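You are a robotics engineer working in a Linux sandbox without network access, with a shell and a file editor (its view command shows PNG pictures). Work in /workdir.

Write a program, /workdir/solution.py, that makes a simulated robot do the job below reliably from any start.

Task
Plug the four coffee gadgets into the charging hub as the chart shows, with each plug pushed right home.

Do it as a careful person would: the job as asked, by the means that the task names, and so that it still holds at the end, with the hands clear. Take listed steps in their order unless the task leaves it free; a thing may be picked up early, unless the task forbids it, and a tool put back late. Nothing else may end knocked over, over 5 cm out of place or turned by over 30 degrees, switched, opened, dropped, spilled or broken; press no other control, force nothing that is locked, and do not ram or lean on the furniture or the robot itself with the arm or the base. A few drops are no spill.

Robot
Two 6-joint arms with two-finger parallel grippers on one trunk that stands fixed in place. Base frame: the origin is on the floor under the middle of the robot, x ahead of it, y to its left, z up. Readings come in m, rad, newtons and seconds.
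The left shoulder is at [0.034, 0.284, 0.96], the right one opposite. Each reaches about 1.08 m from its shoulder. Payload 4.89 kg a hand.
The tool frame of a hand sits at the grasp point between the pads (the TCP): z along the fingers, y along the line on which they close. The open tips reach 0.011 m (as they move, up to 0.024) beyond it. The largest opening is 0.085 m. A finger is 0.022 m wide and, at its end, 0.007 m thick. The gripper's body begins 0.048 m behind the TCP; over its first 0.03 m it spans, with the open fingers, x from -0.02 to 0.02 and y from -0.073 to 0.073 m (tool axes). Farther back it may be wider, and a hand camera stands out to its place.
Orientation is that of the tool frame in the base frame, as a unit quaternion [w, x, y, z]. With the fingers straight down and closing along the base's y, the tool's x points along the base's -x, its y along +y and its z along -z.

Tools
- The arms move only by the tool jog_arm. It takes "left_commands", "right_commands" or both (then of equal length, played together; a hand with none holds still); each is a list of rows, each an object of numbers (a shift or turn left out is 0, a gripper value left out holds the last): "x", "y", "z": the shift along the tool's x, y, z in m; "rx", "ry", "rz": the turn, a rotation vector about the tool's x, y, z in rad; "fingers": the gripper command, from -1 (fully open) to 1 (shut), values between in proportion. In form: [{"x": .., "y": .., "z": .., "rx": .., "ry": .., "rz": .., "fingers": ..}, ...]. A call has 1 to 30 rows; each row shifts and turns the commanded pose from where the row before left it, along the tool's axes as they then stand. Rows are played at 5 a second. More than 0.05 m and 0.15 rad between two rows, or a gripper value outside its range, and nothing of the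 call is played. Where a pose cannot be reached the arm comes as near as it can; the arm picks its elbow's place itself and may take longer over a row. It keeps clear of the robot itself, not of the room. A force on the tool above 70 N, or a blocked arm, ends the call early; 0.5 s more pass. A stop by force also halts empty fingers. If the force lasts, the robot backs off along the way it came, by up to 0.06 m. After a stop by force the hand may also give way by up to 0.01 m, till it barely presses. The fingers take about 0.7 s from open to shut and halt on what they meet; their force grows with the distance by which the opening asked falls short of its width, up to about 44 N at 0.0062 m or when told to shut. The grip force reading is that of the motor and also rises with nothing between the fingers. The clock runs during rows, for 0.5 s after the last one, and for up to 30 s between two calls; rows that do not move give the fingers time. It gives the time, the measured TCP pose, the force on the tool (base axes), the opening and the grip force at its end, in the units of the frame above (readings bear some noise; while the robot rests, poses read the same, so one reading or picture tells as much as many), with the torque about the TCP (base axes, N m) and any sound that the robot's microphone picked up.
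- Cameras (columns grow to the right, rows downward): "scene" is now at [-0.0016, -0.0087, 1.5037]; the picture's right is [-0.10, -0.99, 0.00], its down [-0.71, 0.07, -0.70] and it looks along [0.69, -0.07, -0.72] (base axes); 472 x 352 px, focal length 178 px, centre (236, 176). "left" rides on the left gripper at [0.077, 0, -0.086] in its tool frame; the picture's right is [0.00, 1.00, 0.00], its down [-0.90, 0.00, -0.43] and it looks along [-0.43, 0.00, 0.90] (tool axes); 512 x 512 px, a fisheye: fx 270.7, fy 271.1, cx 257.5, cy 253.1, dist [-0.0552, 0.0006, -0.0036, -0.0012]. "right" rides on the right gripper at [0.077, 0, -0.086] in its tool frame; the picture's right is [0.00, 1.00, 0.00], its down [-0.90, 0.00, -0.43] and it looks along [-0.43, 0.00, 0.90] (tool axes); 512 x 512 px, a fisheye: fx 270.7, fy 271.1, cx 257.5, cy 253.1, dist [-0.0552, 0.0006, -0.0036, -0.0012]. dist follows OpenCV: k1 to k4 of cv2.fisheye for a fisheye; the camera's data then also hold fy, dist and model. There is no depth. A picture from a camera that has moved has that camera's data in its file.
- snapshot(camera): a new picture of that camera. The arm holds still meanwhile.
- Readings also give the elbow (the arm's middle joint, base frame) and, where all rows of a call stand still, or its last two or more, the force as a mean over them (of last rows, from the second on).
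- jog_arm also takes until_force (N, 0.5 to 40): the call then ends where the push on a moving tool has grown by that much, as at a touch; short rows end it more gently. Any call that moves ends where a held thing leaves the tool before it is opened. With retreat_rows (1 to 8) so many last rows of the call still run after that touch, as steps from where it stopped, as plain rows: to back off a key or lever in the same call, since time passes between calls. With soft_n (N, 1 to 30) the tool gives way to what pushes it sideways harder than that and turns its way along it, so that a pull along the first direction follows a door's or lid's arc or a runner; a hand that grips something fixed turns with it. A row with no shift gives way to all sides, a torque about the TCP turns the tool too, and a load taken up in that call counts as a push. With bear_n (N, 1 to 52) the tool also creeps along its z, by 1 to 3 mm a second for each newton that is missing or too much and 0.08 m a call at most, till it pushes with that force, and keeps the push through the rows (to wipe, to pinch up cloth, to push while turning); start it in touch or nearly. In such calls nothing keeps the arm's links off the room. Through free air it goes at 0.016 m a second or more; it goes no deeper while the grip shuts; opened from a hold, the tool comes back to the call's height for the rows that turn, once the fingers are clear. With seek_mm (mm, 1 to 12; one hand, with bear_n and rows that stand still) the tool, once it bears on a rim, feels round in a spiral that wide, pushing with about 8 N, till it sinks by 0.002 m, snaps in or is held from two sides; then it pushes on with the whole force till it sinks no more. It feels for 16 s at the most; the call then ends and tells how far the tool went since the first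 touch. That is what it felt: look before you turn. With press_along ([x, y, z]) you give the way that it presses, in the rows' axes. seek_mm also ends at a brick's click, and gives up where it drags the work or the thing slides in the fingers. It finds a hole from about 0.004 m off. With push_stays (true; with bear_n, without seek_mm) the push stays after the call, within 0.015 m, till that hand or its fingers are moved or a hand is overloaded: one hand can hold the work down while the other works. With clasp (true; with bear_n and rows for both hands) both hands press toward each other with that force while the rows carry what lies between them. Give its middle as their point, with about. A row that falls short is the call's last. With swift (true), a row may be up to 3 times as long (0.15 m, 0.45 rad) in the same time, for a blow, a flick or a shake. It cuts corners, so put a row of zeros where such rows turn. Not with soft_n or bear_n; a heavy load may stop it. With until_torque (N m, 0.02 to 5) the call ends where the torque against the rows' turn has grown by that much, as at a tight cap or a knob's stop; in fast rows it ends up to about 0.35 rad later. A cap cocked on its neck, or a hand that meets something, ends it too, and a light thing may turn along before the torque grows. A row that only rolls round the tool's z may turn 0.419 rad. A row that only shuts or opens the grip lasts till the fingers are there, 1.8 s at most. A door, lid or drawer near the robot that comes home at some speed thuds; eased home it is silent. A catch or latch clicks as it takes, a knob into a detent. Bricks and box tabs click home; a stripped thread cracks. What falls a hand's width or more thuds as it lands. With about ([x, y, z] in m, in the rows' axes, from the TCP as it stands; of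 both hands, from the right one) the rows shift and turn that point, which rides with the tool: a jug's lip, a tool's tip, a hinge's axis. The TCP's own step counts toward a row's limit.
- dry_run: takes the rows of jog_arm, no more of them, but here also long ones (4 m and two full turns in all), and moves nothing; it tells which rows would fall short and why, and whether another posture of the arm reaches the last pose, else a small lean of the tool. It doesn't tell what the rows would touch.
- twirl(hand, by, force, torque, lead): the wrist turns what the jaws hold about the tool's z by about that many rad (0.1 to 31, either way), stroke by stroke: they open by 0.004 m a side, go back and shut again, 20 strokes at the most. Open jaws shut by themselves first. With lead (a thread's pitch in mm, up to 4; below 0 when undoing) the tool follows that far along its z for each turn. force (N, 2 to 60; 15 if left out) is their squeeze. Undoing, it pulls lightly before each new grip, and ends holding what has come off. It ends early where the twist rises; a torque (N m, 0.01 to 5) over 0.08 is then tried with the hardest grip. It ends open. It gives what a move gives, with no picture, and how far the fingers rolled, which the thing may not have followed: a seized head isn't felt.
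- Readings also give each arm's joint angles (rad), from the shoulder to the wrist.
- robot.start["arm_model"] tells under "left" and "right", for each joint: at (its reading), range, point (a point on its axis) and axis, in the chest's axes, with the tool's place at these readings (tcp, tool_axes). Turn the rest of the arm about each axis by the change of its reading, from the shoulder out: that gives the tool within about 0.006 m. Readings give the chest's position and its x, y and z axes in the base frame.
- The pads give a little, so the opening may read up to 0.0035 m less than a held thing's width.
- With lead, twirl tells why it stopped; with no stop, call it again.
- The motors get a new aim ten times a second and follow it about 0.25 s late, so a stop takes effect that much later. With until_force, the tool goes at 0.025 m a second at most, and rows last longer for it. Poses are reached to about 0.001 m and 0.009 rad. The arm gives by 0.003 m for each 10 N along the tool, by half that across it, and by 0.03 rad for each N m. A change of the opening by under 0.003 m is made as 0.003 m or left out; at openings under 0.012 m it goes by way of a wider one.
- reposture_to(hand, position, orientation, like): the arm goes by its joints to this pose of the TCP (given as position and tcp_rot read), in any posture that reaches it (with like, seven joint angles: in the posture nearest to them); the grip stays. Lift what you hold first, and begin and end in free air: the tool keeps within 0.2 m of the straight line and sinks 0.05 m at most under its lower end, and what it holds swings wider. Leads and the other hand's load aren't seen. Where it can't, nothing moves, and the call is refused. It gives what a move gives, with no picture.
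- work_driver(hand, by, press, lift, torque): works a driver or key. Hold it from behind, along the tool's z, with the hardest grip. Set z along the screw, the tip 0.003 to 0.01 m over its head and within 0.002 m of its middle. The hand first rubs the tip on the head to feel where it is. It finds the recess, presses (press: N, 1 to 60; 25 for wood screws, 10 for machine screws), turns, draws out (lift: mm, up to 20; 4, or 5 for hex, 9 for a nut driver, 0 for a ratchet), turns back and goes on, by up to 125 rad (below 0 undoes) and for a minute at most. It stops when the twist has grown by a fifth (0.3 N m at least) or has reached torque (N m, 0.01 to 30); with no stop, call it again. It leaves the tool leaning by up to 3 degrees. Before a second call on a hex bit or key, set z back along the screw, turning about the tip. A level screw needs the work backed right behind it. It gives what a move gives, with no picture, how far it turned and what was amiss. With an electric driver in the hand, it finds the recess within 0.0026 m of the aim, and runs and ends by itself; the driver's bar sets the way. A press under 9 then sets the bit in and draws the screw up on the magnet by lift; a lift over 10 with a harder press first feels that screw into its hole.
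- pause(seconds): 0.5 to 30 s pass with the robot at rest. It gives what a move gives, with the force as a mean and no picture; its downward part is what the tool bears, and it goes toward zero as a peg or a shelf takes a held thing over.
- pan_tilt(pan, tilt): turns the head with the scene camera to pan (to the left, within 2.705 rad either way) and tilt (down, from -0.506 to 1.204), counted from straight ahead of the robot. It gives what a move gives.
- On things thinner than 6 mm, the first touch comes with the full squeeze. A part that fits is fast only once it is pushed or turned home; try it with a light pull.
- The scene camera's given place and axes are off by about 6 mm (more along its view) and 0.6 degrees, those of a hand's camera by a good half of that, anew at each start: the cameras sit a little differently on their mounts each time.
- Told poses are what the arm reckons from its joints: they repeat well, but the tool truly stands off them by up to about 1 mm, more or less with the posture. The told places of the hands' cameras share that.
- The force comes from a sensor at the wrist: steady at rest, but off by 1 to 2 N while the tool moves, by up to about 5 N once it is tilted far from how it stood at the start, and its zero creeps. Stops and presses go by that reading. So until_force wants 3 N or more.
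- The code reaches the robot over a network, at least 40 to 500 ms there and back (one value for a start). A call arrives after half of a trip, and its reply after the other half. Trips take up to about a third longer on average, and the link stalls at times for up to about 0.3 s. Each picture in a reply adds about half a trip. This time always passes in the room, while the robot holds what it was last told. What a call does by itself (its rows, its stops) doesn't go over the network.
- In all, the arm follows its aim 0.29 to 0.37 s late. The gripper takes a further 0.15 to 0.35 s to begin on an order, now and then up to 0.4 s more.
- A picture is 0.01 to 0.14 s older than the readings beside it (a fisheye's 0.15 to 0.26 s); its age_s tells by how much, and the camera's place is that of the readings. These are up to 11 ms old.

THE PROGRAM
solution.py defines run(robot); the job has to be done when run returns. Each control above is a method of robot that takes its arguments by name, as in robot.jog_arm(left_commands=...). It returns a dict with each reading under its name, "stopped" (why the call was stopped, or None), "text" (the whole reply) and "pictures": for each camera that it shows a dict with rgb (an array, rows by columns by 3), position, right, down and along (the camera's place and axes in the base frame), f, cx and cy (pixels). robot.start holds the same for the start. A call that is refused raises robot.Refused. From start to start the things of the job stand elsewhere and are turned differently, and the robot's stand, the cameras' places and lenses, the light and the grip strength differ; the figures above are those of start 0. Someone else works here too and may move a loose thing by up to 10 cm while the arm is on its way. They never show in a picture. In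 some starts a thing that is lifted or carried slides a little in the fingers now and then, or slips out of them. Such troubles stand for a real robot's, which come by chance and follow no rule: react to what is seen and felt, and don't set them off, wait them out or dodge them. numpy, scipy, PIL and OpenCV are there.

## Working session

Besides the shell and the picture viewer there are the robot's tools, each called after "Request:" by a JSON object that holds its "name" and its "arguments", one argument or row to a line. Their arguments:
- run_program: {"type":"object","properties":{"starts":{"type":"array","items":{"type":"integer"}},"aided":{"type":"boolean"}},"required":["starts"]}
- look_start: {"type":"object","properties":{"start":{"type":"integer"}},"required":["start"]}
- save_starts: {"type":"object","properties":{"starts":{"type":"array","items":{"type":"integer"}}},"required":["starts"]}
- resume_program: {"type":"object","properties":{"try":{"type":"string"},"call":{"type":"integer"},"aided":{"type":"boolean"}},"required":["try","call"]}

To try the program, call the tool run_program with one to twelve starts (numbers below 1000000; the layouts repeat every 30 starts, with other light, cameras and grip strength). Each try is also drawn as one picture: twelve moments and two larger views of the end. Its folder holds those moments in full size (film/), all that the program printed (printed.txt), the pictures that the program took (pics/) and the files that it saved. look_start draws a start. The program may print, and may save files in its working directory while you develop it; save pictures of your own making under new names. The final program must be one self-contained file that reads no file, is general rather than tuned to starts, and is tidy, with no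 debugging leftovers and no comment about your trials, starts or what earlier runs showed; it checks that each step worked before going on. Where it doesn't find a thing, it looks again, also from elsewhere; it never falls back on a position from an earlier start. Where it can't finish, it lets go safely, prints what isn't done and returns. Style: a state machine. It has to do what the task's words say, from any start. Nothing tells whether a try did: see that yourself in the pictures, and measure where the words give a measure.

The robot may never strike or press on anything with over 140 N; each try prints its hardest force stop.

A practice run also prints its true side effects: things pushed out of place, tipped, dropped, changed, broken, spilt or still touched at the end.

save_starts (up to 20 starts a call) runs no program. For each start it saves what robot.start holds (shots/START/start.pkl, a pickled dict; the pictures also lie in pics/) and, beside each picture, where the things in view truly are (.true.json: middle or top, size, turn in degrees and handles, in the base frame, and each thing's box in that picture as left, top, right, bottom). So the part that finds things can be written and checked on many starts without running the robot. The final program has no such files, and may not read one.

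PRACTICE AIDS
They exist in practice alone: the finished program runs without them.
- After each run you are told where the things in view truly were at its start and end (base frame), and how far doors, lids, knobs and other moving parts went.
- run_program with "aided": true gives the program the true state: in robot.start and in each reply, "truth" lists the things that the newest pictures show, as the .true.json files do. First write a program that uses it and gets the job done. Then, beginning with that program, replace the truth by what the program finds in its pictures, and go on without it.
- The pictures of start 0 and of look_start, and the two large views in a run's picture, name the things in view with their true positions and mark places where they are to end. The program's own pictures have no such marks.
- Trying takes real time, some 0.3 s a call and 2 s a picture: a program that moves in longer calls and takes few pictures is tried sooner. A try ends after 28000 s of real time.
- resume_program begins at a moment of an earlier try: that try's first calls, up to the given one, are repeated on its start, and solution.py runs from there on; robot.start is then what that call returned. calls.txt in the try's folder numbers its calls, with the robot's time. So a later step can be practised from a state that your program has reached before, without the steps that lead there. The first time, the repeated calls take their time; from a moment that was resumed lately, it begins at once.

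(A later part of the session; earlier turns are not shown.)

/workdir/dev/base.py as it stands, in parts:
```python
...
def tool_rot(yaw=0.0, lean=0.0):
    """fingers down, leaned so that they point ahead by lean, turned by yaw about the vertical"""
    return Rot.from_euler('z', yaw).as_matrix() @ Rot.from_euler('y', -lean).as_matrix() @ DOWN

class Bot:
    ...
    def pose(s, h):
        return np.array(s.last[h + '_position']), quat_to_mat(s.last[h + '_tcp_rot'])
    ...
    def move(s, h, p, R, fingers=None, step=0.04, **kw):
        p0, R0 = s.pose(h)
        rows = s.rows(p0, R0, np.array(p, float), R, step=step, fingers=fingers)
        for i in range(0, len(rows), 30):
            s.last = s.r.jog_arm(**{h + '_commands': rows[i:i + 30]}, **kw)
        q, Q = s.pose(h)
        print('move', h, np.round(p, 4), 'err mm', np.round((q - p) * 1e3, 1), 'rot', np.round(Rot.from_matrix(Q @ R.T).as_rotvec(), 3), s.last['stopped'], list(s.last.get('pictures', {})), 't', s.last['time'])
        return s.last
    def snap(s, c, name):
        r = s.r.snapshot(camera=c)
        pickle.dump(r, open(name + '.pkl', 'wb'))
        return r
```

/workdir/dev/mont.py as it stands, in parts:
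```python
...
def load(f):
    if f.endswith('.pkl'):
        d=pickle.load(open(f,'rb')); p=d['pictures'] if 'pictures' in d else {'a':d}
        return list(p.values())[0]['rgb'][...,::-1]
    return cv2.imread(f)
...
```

View /workdir/tmp/m.png

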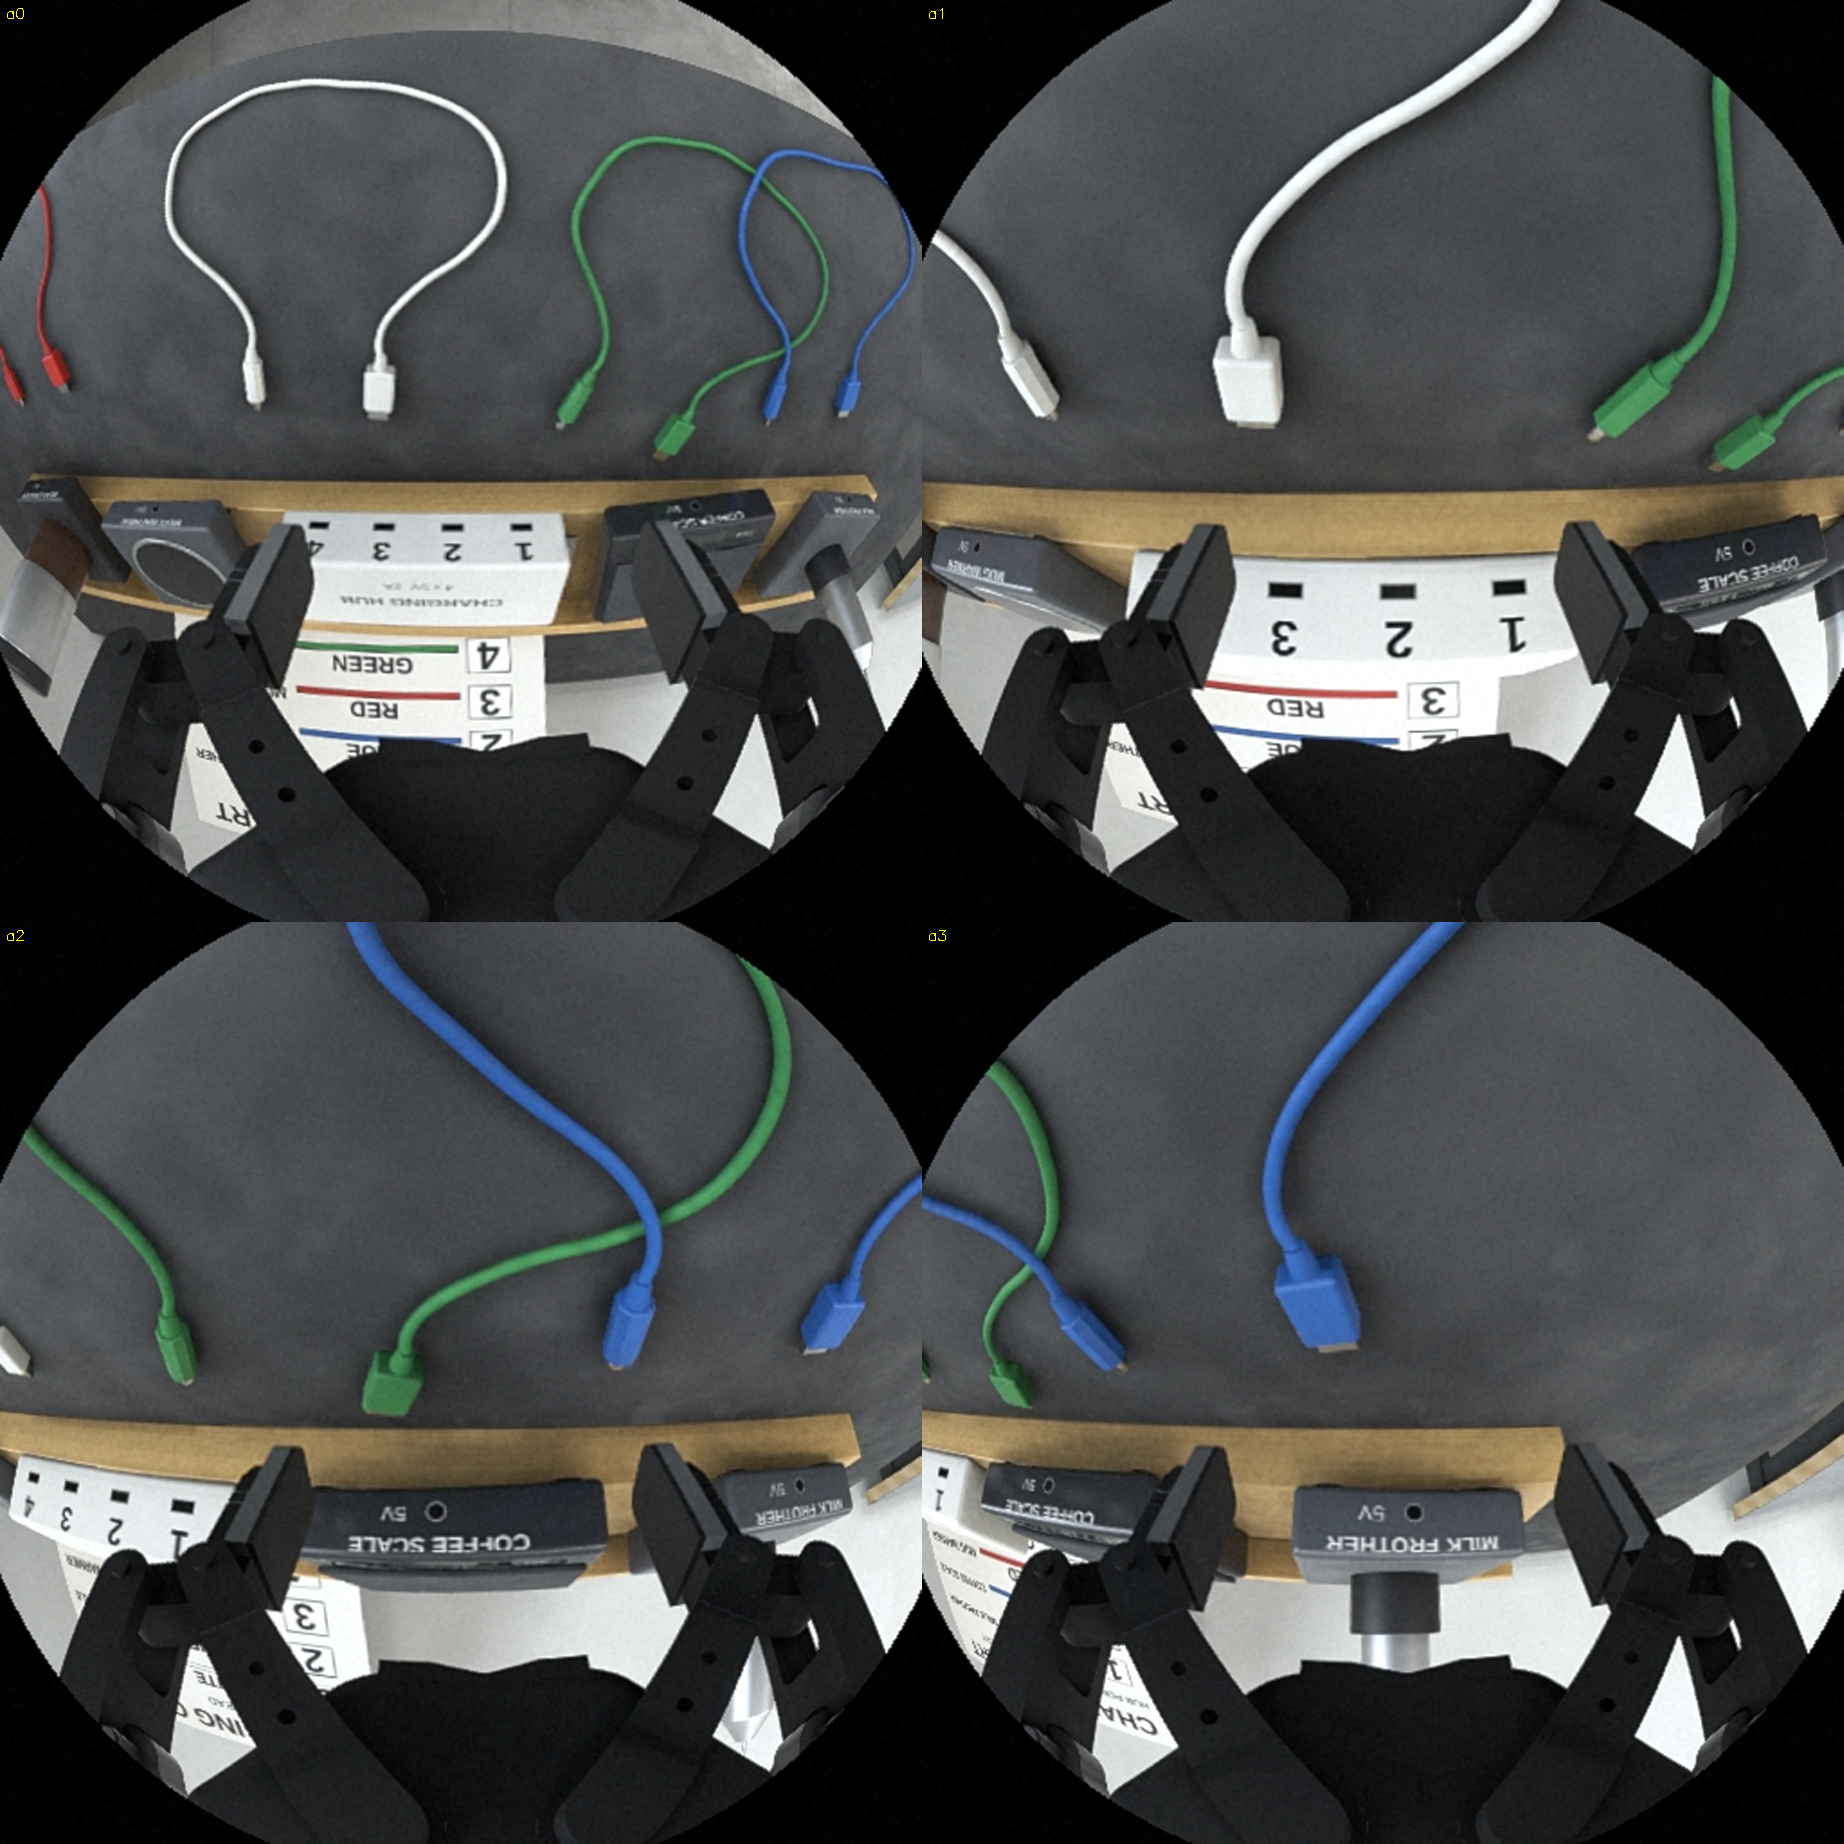

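View /workdir/tmp/m2.png

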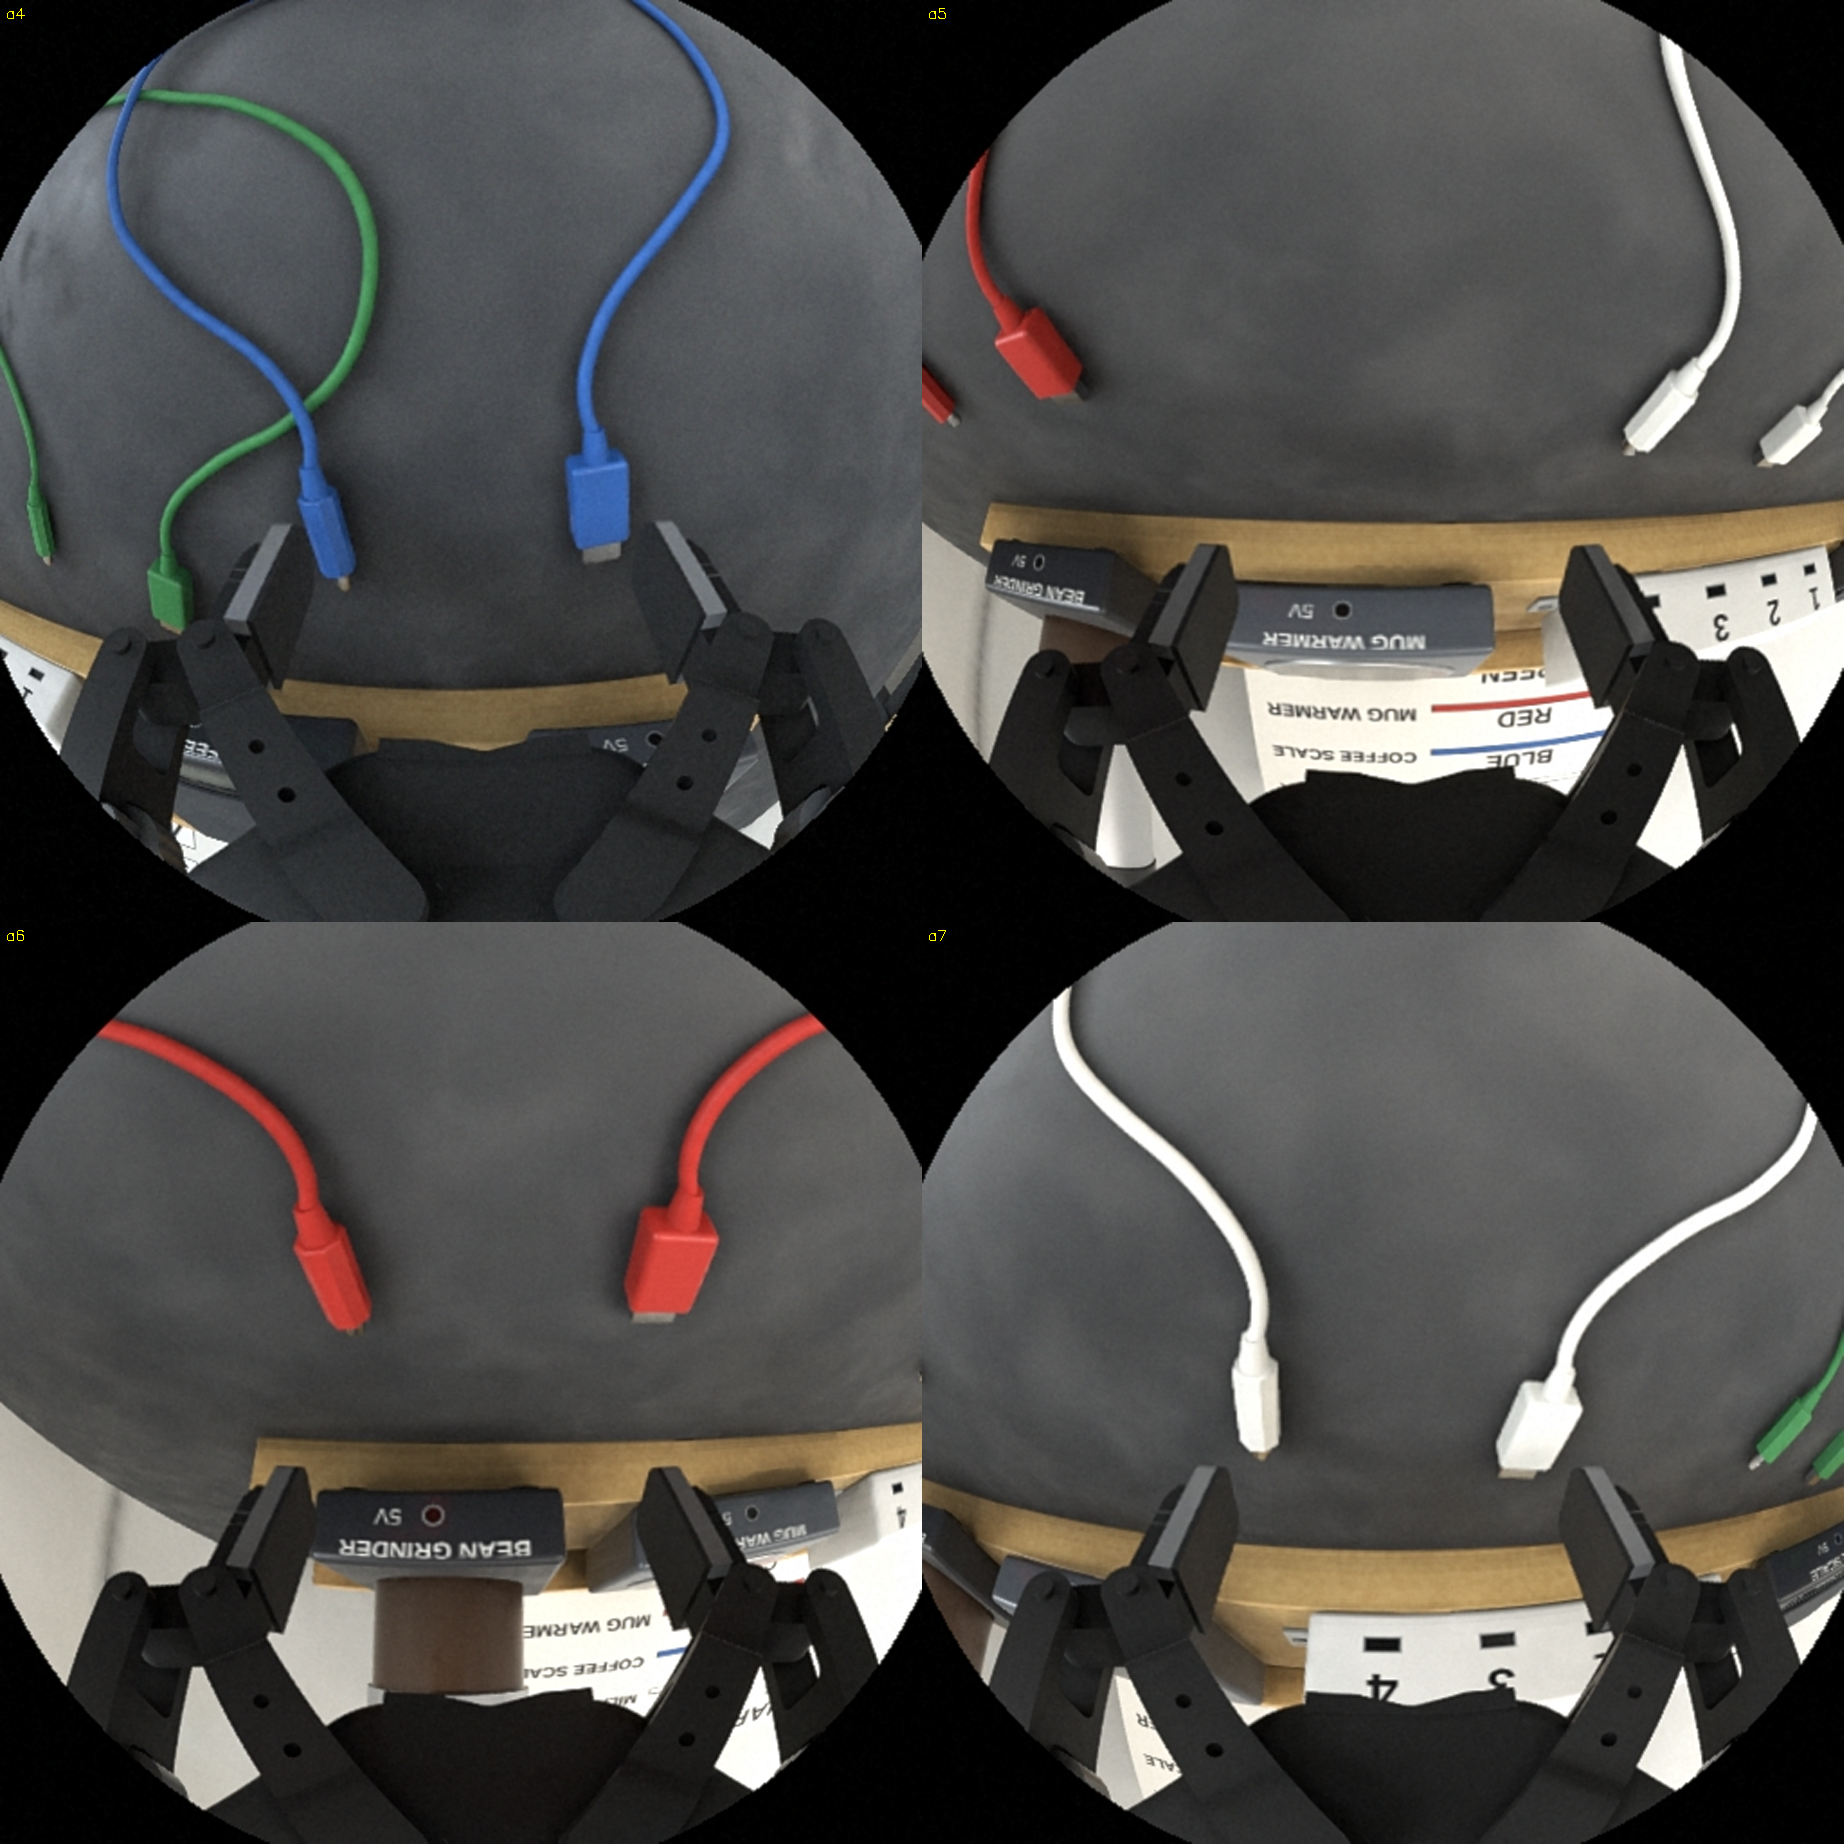

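```bash
cd /workdir && cat >> dev/base.py <<'EOF'
    def settle(s, h, n=2):
        s.last = s.r.jog_arm(**{h + '_commands': [dict(x=0.0)] * n})
EOF
cat dev/base.py > solution.py && cat >> solution.py <<'EOF'

def run(robot):
    b = Bot(robot)
    hub = np.array([0.85, 0.0, 0.785])
    for h, o, sg in (('left', 'right', 1), ('right', 'left', -1)):
        b.move(o, [0.55, -0.42 * sg, 1.05], tool_rot(0, 0.3))
        k = 0
        for yaw, lean, roll, loc in ((0, 0.3, 0, (0.0, 0, 0.17)), (-0.5, 0.3, 0, (0.0, 0, 0.14)), (0.5, 0.4, 0, (0.0, 0, 0.14)), (0, 0.9, 0, (0.03, 0, 0.13)),
                               (0, 0.5, 0.4, (0.0, 0, 0.13)), (0, 0.5, -0.4, (0.0, 0, 0.13)), (0, 0.5, 0, (-0.01, 0, 0.075)),
                               (0, 0.5, 0, (-0.01, 0.04, 0.075)), (0, 0.5, 0, (-0.01, -0.04, 0.075)), (0, 0.8, 0, (0.01, 0, 0.06)), (0, 0.2, 0, (-0.02, 0, 0.10))):
            R = Rot.from_euler('x', roll).as_matrix() @ tool_rot(yaw, lean)
            b.move(h, hub - R @ np.array(loc), R)
            b.settle(h)
            r = b.snap(h, f'{h}{k}'); r['state'] = b.last; pickle.dump(r, open(f'{h}{k}.pkl', 'wb')); k += 1
        for y in (0.12, 0.2, 0.28, 0.36):
            b.move(h, [0.77, sg * y, 0.83], tool_rot(0, 0.6)); b.settle(h)
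            r = b.snap(h, f'{h}{k}'); r['state'] = b.last; pickle.dump(r, open(f'{h}{k}.pkl', 'wb')); k += 1
        b.move(h, [0.55, 0.42 * sg, 1.05], tool_rot(0, 0.3))
EOF
```

```text
(no output)
```

Request:
{"name": "run_program", "arguments": {
  "starts": [0],
  "aided": true
}}

```text
start 0: the program ran to its end; ended at 104 s after 94 calls; force stops 0; side effects: none; picture: runs/005_start0/film.png
truly, at the start (base frame, m): white lead middle [0.666, -0.045, 0.742]; flat white plug middle [0.785, -0.021, 0.745], turned -97.0 degrees; round white plug middle [0.775, -0.1, 0.746], turned -97.0 degrees; blue lead middle [0.663, 0.27, 0.744]; flat blue plug middle [0.773, 0.328, 0.745], turned -80.0 degrees; round blue plug middle [0.784, 0.247, 0.746], turned -84.0 degrees; red lead middle [0.636, -0.336, 0.742]; flat red plug middle [0.748, -0.285, 0.745], turned -85.0 degrees; round red plug middle [0.755, -0.365, 0.746], turned -85.0 degrees; green lead middle [0.697, 0.173, 0.742]; flat green plug middle [0.819, 0.172, 0.745], turned -109.0 degrees; round green plug middle [0.793, 0.097, 0.746], turned -109.0 degrees
truly, at the end (base frame, m): white lead middle [0.666, -0.045, 0.742]; flat white plug middle [0.785, -0.021, 0.745], turned -97.0 degrees; round white plug middle [0.775, -0.1, 0.746], turned -97.0 degrees; blue lead middle [0.663, 0.27, 0.744]; flat blue plug middle [0.773, 0.328, 0.745], turned -80.0 degrees; round blue plug middle [0.784, 0.247, 0.746], turned -84.0 degrees; red lead middle [0.636, -0.336, 0.742]; flat red plug middle [0.748, -0.285, 0.745], turned -85.0 degrees; round red plug middle [0.755, -0.365, 0.746], turned -85.0 degrees; green lead middle [0.697, 0.173, 0.742]; flat green plug middle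 [0.819, 0.172, 0.745], turned -109.0 degrees; round green plug middle [0.793, 0.097, 0.746], turned -109.0 degrees; bean grinder middle [0.897, -0.339, 0.86], turned -85.0 degrees; milk frother middle [0.912, 0.351, 0.885], turned -96.0 degrees
   0.846 ] err mm [ 0.6  0.3 -0.4] rot [0.003 0.007 0.003] None [] t 27.2
move left [0.8053 0.04   0.846 ] err mm [-0.5 -0.6  0.1] rot [ 0.    -0.007  0.   ] None [] t 29.9
move left [0.8139 0.     0.834 ] err mm [-0.2 -0.3 -0.1] rot [-0.002  0.001 -0.001] None [] t 32.7
move left [0.8105 0.     0.879 ] err mm [ 0.6  1.  -0.1] rot [-0.002  0.004  0.002] None [] t 35.9
move left [0.77 0.12 0.83] err mm [0.  0.2 0.3] rot [-0.003 -0.005 -0.003] None [] t 38.9
move left [0.77 0.2  0.83] err mm [-0.2 -1.   0.4] rot [ 0.008  0.001 -0.004] None [] t 41.6
move left [0.77 0.28 0.83] err mm [-0.5  0.5 -0.7] rot [-0.002  0.003  0.006] None [] t 44.4
move left [0.77 0.36 0.83] err mm [0.  0.6 0.1] rot [-0.01  -0.006 -0.003] None [] t 47.0
move left [0.55 0.42 1.05] err mm [-0.1 -1.  -0.3] rot [ 0.004 -0.003  0.001] None [] t 50.9
move left [0.55 0.42 1.05] err mm [-0.7  0.4 -0.3] rot [-0.004 -0.001 -0.001] None [] t 51.9
move right [0.7998 0.     0.9474] err mm [-0.9  0.6  1.6] rot [-0.001 -0.003  0.004] None [] t 56.2
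move right [0.8137 0.0198 0.9187] err mm [-0.1 -0.1  0.8] rot [ 0.006  0.004 -0.002] None [] t 60.3
move right [ 0.8022 -0.0261  0.9139] err mm [ 0.   0.3 -0.3] rot [-0.008 -0.005  0.001] None [] t 64.1
move right [0.7668 0.     0.8893] err mm [-0.7 -0.3  0.8] rot [0.008 0.004 0.002] None [] t 67.5
move right [ 0.7877 -0.0444  0.8901] err mm [ 0.2 -0.1  0.4] rot [-0.005 -0.    -0.003] None [] t 70.6
move right [0.7877 0.0444 0.8901] err mm [0.5 0.5 0.2] rot [-0.003 -0.001  0.001] None [] t 74.2
move right [0.8053 0.     0.846 ] err mm [-0.4  0.8  0.5] rot [ 0.002  0.003 -0.001] None [] t 77.2
move right [ 0.8053 -0.04    0.846 ] err mm [0.8 0.3 0.1] rot [ 0.002 -0.005 -0.001] None [] t 80.1
move right [0.8053 0.04   0.846 ] err mm [-1.  -0.3 -0.1] rot [-0.001  0.005  0.006] None [] t 82.7
move right [0.8139 0.     0.834 ] err mm [ 0.8 -0.4  0.2] rot [ 0.004 -0.001  0.002] None [] t 85.5
move right [0.8105 0.     0.879 ] err mm [-0.6  0.5 -0.5] rot [-0.005 -0.006 -0.009] None [] t 88.7
move right [ 0.77 -0.12  0.83] err mm [0.5 0.4 0.5] rot [0.005 0.003 0.006] None [] t 91.6
move right [ 0.77 -0.2   0.83] err mm [-0.7  0.1  0.4] rot [ 0.001 -0.005 -0.002] None [] t 94.2
move right [ 0.77 -0.28  0.83] err mm [ 0.4  0.1 -0.6] rot [0.001 0.003 0.004] None [] t 97.0
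move right [ 0.77 -0.36  0.83] err mm [-0.2 -0.1  0.9] rot [ 0.001  0.003 -0.002] None [] t 99.8
move right [ 0.55 -0.42  1.05] err mm [-0.8  1.  -0.5] rot [ 0.    -0.007 -0.002] None [] t 103.5
```

```bash
cd /workdir && cat > dev/vis.py <<'EOF'
import pickle, numpy as np, cv2
from scipy.spatial.transform import Rotation as Rot
class View:
    def __init__(s, pic, corr=None):
        s.rgb = pic['rgb']; s.p0 = np.array(pic['position'], float)
        R = np.array([pic['right'], pic['down'], pic['along']], float).T
        u, _, vt = np.linalg.svd(R); s.R0 = u @ vt
        s.fx = pic['f']; s.fy = pic.get('fy', pic['f']); s.cx = pic['cx']; s.cy = pic['cy']; s.k = np.array(pic.get('dist', [0]*4), float)
        s.set(np.zeros(6) if corr is None else corr)
    def set(s, c):
        s.p = s.p0 + s.R0 @ c[:3]; s.R = s.R0 @ Rot.from_rotvec(c[3:6]).as_matrix(); return s
    def proj(s, P):
        q = (np.asarray(P) - s.p) @ s.R
        r = np.hypot(q[..., 0], q[..., 1]) + 1e-12; t = np.arctan2(r, q[..., 2]); t2 = t * t
        td = t * (1 + t2 * (s.k[0] + t2 * (s.k[1] + t2 * (s.k[2] + t2 * s.k[3]))))
        return np.stack([s.fx * td * q[..., 0] / r + s.cx, s.fy * td * q[..., 1] / r + s.cy], -1)
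    def ray(s, uv):
        uv = np.asarray(uv, float); a = (uv[..., 0] - s.cx) / s.fx; b = (uv[..., 1] - s.cy) / s.fy
        td = np.hypot(a, b) + 1e-12; t = td.copy()
        for _ in range(12):
            t2 = t * t; t = td / (1 + t2 * (s.k[0] + t2 * (s.k[1] + t2 * (s.k[2] + t2 * s.k[3]))))
        return np.stack([np.sin(t) * a / td, np.sin(t) * b / td, np.cos(t)], -1) @ s.R.T
    def hit(s, uv, o, n):
        d = s.ray(uv); return s.p + d * (((np.asarray(o) - s.p) @ n) / (d @ n))[..., None]
    def patch(s, o, eu, ev, nu, nv, img=None, interp=cv2.INTER_CUBIC):
        U, V = np.meshgrid(np.arange(nu), np.arange(nv))
        P = np.asarray(o) + U[..., None] * np.asarray(eu) + V[..., None] * np.asarray(ev)
        uv = s.proj(P).astype(np.float32)
        return cv2.remap(s.rgb if img is None else img, uv[..., 0], uv[..., 1], interp)
def loadv(f):
    d = pickle.load(open(f, 'rb')); return View(list(d['pictures'].values())[0])
EOF
cat > tmp/t1.py <<'EOF'
import sys; sys.path.insert(0,'dev')
from vis import *
ims=[]
for h in ('left','right'):
  col=[]
  for k in (0,1,3,4,6,9):
    v=loadv(f'runs/005_start0/{h}{k}.pkl')
    col.append(v.patch([0.855,0.11,0.825],[0,-0.0003,0],[0,0,-0.0003],730,200))
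  ims.append(np.vstack(col))
cv2.imwrite('tmp/m.png',np.hstack(ims)[...,::-1])
EOF
python3 tmp/t1.py
```

```text
(no output)
```

View /workdir/tmp/m.png

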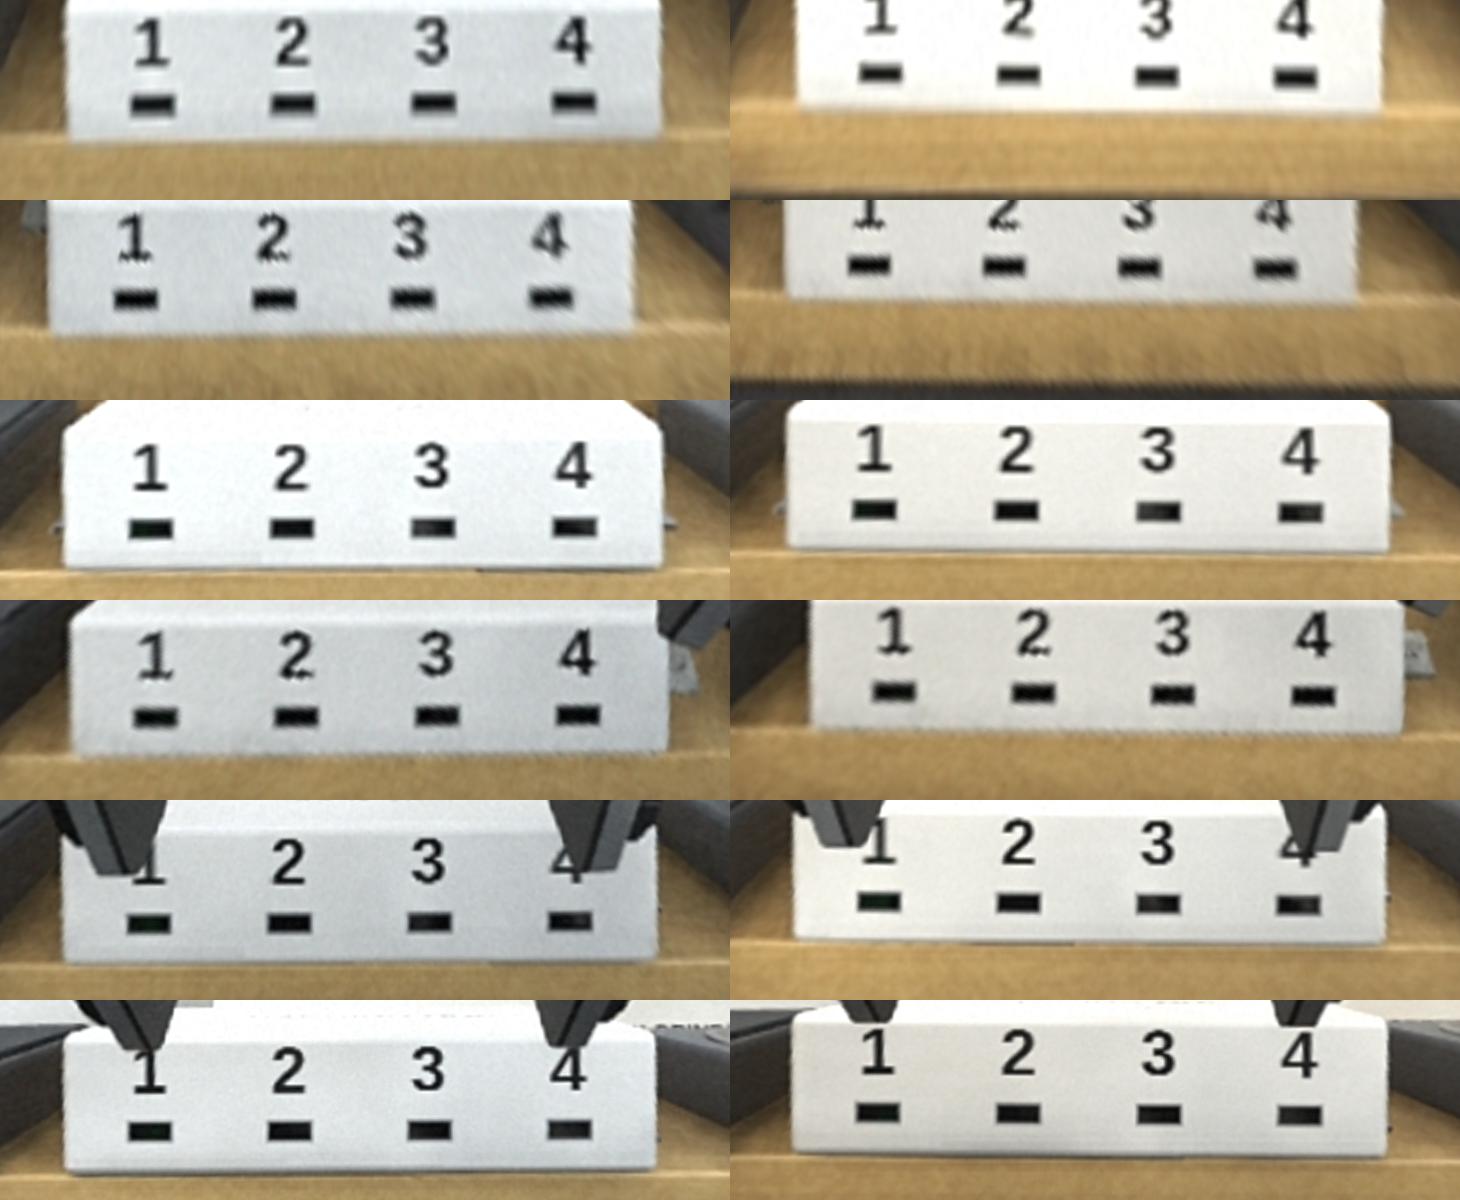

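```bash
cd /workdir && cat > tmp/t2.py <<'EOF'
import sys; sys.path.insert(0,'dev')
from vis import *
from scipy.optimize import least_squares
def ports(v):
    res=0.0003; o=np.array([0.862,0.12,0.825])
    P=v.patch(o,[0,-res,0],[0,0,-res],800,260).astype(np.float32).mean(2)
    T=np.ones((44,74),np.float32); T[13:31,15:59]=0; T=cv2.GaussianBlur(T,(0,0),2)
    S=cv2.matchTemplate(P,T,cv2.TM_CCOEFF_NORMED)
    out=[]
    for i in range(4):
        _,m,_,(x,y)=cv2.minMaxLoc(S)
        if m<0.8: break
        S[max(0,y-30):y+30,max(0,x-60):x+60]=0
        W=P[y:y+44,x:x+74]; hi=np.percentile(W,75); lo=np.percentile(W,8)
        w=np.clip(((hi-W)/(hi-lo)-0.15)/0.5,0,1)
        Y,X=np.mgrid[:44,:74]; c=[(w*X).sum()/w.sum()+x,(w*Y).sum()/w.sum()+y]
        out.append(o+[0,-res*c[0],-res*c[1]])
    return out
for h in ('left','right'):
    V=[loadv(f'runs/005_start0/{h}{k}.pkl') for k in range(11)]
    obs=[]
    for i,v in enumerate(V):
        for P in ports(v):
            obs.append((i,int(round((0.063-P[1])/0.042)),v.proj(P)))
    def f(x,free=False):
        for v in V: v.set(x[:6])
        c=x[6:9]; e=np.array([-np.sin(x[9]),np.cos(x[9]),0])
        return np.concatenate([V[i].proj(c+e*(1.5-j)*x[10])-uv for i,j,uv in obs])
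    r=least_squares(f,np.r_[np.zeros(6),0.86,0,0.785,0,0.042])
    cov=np.linalg.inv(r.jac.T@r.jac)*np.mean(r.fun**2)
    np.set_printoptions(suppress=True,linewidth=150)
    print(h,len(obs),'rms',np.sqrt(np.mean(r.fun**2)),np.round(r.x*1e3,2)); print('  sd',np.round(np.sqrt(np.diag(cov))*1e3,2))
    e=r.fun.reshape(-1,2)
    for i in range(11): print(i,np.round(e[[k for k,o in enumerate(obs) if o[0]==i]].ravel(),2))
    np.save(f'tmp/corr0_{h}.npy',r.x[:6])
EOF
python3 tmp/t2.py
```

```text
left 44 rms 0.13896287661276188 [ -2.59   2.99   1.48  -1.29   6.17   6.26 865.18   0.76 785.79  -1.92  44.02]
  sd [0.18 0.19 0.15 0.69 0.69 0.59 0.08 0.09 0.1  1.06 0.03]
0 [ 0.24  0.01  0.14 -0.    0.3   0.04  0.36  0.04]
1 [-0.12  0.01 -0.13  0.09 -0.14  0.11 -0.26  0.19]
2 [-0.11 -0.22 -0.09 -0.17 -0.17 -0.19 -0.14 -0.12]
3 [0.2  0.05 0.14 0.07 0.14 0.08 0.39 0.09]
4 [-0.19 -0.1  -0.11 -0.12 -0.12 -0.13 -0.09 -0.13]
5 [-0.05  0.02 -0.03  0.05 -0.1   0.03 -0.17  0.03]
6 [-0.11  0.1  -0.15  0.04 -0.06  0.12 -0.26  0.1 ]
7 [ 0.29  0.13  0.11  0.07 -0.06 -0.02  0.22  0.09]
8 [ 0.1  -0.04  0.15 -0.03  0.18  0.02  0.04  0.  ]
9 [-0.29 -0.22 -0.14 -0.08  0.05 -0.05 -0.14  0.01]
10 [ 0.04  0.03  0.1   0.06  0.04 -0.08 -0.01 -0.  ]
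right 44 rms 0.09442606313175132 [ -3.51  -1.64   3.81   5.36  -0.89  -5.71 864.5   -0.88 785.17  -2.16  44.  ]
  sd [0.12 0.13 0.1  0.47 0.47 0.4  0.05 0.06 0.07 0.72 0.02]
0 [ 0.07 -0.07  0.11 -0.09  0.02 -0.07  0.06 -0.16]
1 [0.06 0.06 0.01 0.07 0.08 0.05 0.02 0.08]
2 [-0.15 -0.09 -0.03 -0.03 -0.01 -0.01 -0.04 -0.01]
3 [ 0.01  0.05  0.11  0.08 -0.02  0.08  0.25  0.08]
4 [-0.03 -0.01 -0.02 -0.05  0.   -0.04  0.06 -0.04]
5 [0.04 0.08 0.09 0.12 0.09 0.12 0.08 0.12]
6 [-0.05  0.05 -0.05  0.1  -0.01  0.1  -0.09  0.14]
7 [ 0.05 -0.21  0.08 -0.2   0.01 -0.22  0.01 -0.17]
8 [-0.03 -0.03 -0.03 -0.04 -0.09  0.02 -0.09  0.04]
9 [ 0.03 -0.03  0.01  0.02  0.17  0.03  0.05  0.13]
10 [-0.27  0.01 -0.19 -0.03 -0.16 -0.05 -0.21  0.01]
```

```bash
cd /workdir && cat > tmp/t3.py <<'EOF'
import sys; sys.path.insert(0,'dev')
from vis import *
G={'left':[((0.912,0.351),-96,(13,14)),((0.908,0.193),-83,(11,12))],'right':[((0.916,-0.198),-86,(11,12)),((0.897,-0.339),-85,(13,14))]}
rows=[]
for h in G:
  c=np.load(f'tmp/corr0_{h}.npy')
  for (cx,cy),yaw,ks in G[h]:
    a=np.radians(yaw+90); n=np.array([np.cos(a),np.sin(a),0]); e=np.array([np.sin(a),-np.cos(a),0])
    f=np.array([cx,cy,0.786])-n*0.0575
    r=[]
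    for k in ks:
      v=loadv(f'runs/005_start0/{h}{k}.pkl').set(c); res=0.0002
      im=v.patch(f-e*0.075+[0,0,0.03],e*res,[0,0,-res],750,280)
      im=(255*(im/255.)**0.7).astype(np.uint8).copy()
      cv2.drawMarker(im,(375,150),(255,0,0),0,8)
      r.append(im)
    rows.append(np.hstack(r))
cv2.imwrite('tmp/m.png',np.vstack(rows)[...,::-1])
EOF
python3 tmp/t3.py
```

```text
(no output)
```

View /workdir/tmp/m.png

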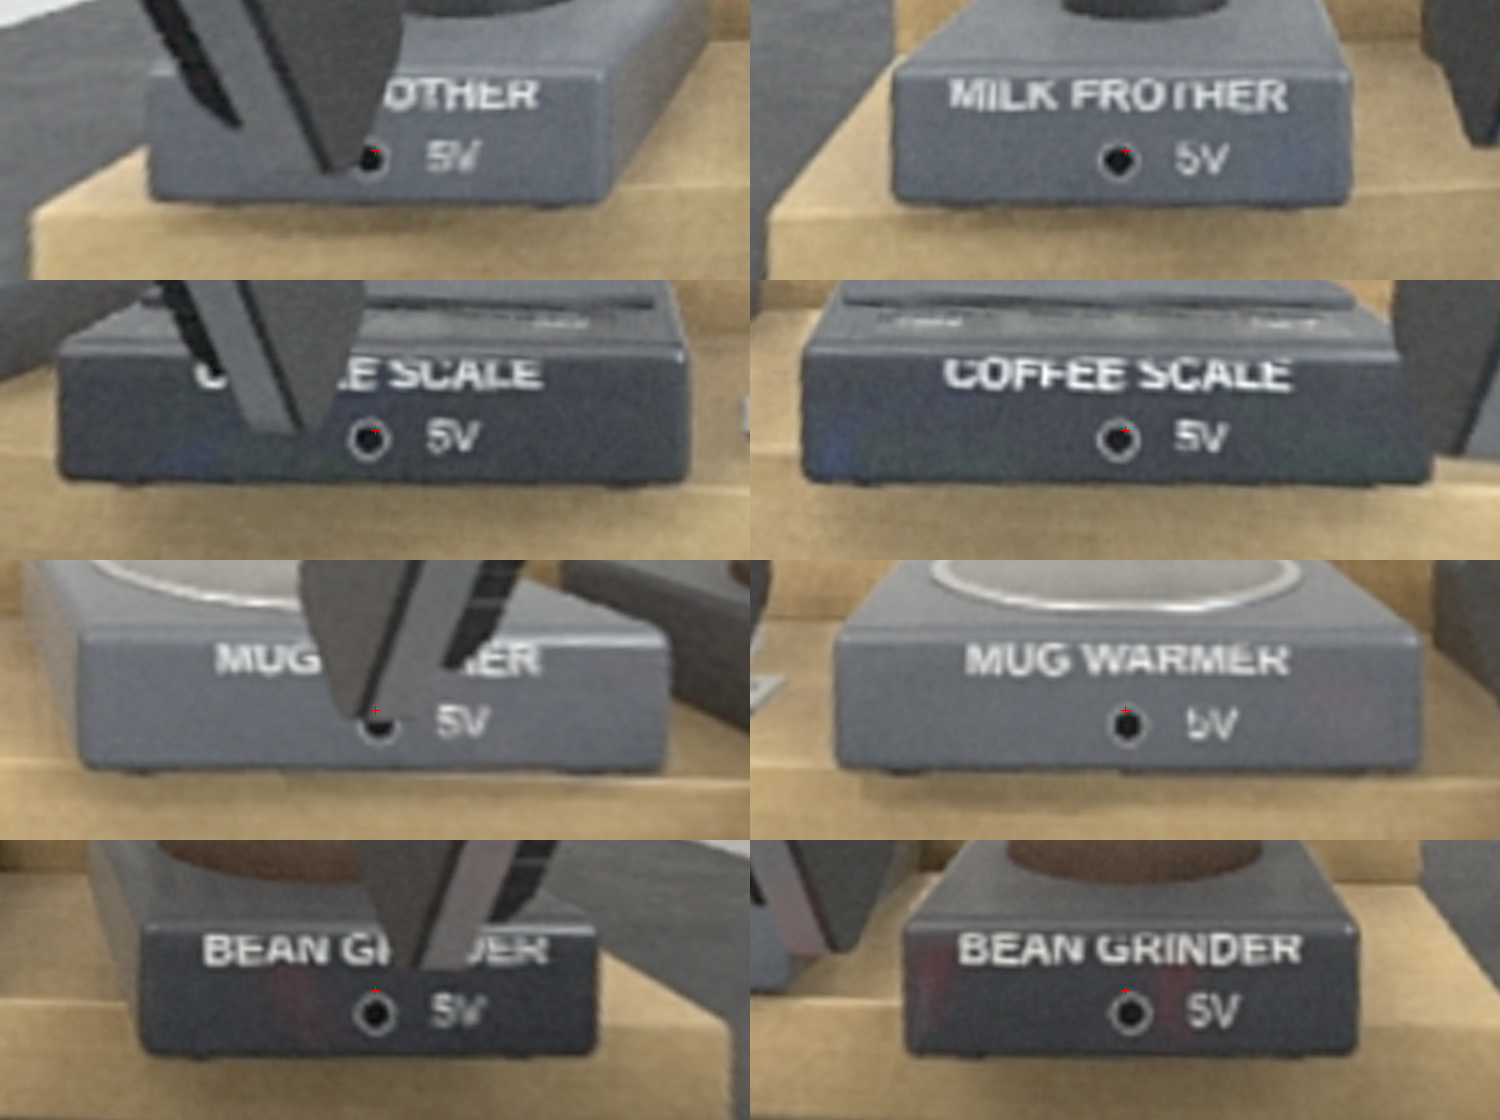

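```bash
cd /workdir && cat dev/base.py > solution.py && cat >> solution.py <<'EOF'

def run(robot):
    b = Bot(robot)
    b.move('left', [0.55, 0.42, 1.05], tool_rot(0, 0.3))
    h = 'right'; k = 0
    for c in ((0.748, -0.285, 0.745), (0.755, -0.365, 0.746)):
        for yaw, lean, loc in ((0, -0.3, (0.035, 0, 0.035)), (0, 0.3, (0.03, 0, 0.04)), (1.57, 0.5, (0.035, 0, 0.04)), (-1.57, 0.5, (0.035, 0, 0.04)), (2.6, 0.0, (0.02, 0, 0.04))):
            R = tool_rot(yaw + 0.087, lean)
            p = np.array(c) - R @ np.array(loc)
            if abs(yaw) > 1: 
                q, Q = b.pose(h); b.move(h, [0.70, q[1], 0.9], Q)
                if yaw > 2: b.move(h, [0.70, q[1], 0.9], tool_rot(0, 0))
                b.move(h, [0.70, p[1], 0.9], R)
            b.move(h, p, R); b.settle(h)
            b.snap(h, f'p{k}'); k += 1
        b.move(h, [0.68, -0.33, 0.9], R); b.move(h, [0.68, -0.33, 0.9], tool_rot(0, 0))
EOF
sed -i "s/        print('move', h/        if s.last['stopped'] or np.linalg.norm(q-p)>0.003: print('move', h/" solution.py dev/base.py
```

```text
(no output)
```

Request:
{"name": "run_program", "arguments": {
  "starts": [0],
  "aided": true
}}

```text
start 0: the program ran to its end; ended at 90 s after 49 calls; force stops 0; side effects: none; picture: runs/006_start0/film.png
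truly, at the start (base frame, m): white lead middle [0.666, -0.045, 0.742]; flat white plug middle [0.785, -0.021, 0.745], turned -97.0 degrees; round white plug middle [0.775, -0.1, 0.746], turned -97.0 degrees; blue lead middle [0.663, 0.27, 0.744]; flat blue plug middle [0.773, 0.328, 0.745], turned -80.0 degrees; round blue plug middle [0.784, 0.247, 0.746], turned -84.0 degrees; red lead middle [0.636, -0.336, 0.742]; flat red plug middle [0.748, -0.285, 0.745], turned -85.0 degrees; round red plug middle [0.755, -0.365, 0.746], turned -85.0 degrees; green lead middle [0.697, 0.173, 0.742]; flat green plug middle [0.819, 0.172, 0.745], turned -109.0 degrees; round green plug middle [0.793, 0.097, 0.746], turned -109.0 degrees
truly, at the end (base frame, m): white lead middle [0.666, -0.045, 0.742]; flat white plug middle [0.785, -0.021, 0.745], turned -97.0 degrees; round white plug middle [0.775, -0.1, 0.746], turned -97.0 degrees; blue lead middle [0.663, 0.27, 0.744]; flat blue plug middle [0.773, 0.328, 0.745], turned -80.0 degrees; round blue plug middle [0.784, 0.247, 0.746], turned -84.0 degrees; red lead middle [0.636, -0.336, 0.742]; flat red plug middle [0.748, -0.285, 0.745], turned -85.0 degrees; round red plug middle [0.755, -0.365, 0.746], turned -85.0 degrees; green lead middle [0.697, 0.173, 0.742]; flat green plug middle [0.819, 0.172, 0.745], turned -109.0 degrees; round green plug middle [0.793, 0.097, 0.746], turned -109.0 degrees; bean grinder middle [0.897, -0.339, 0.86], turned -85.0 degrees; mug warmer middle [0.916, -0.198, 0.787], turned -86.0 degrees; milk frother middle [0.912, 0.351, 0.885], turned -96.0 degrees
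```

```bash
cd /workdir && cat > tmp/t4.py <<'EOF'
import sys; sys.path.insert(0,'dev')
from vis import *
c=np.load('tmp/corr0_right.npy')
rows=[]
for j,C in enumerate(((0.748, -0.285, 0.745), (0.755, -0.365, 0.746))):
    r=[]
    for k in range(5):
      v=loadv(f'runs/006_start0/p{j*5+k}.pkl').set(c); res=0.0002
      d=np.array(C)-v.p; d/=np.linalg.norm(d); a=np.array([np.cos(0.087),np.sin(0.087),0]); up=a-d*(a@d); up/=np.linalg.norm(up); e=np.cross(d,up)
      im=v.patch(np.array(C)-e*0.025+up*0.035,e*res,-up*res,250,350)
      r.append(im)
    rows.append(np.hstack(r))
cv2.imwrite('tmp/m.png',np.vstack(rows)[...,::-1])
EOF
python3 tmp/t4.py
```

```text
(no output)
```

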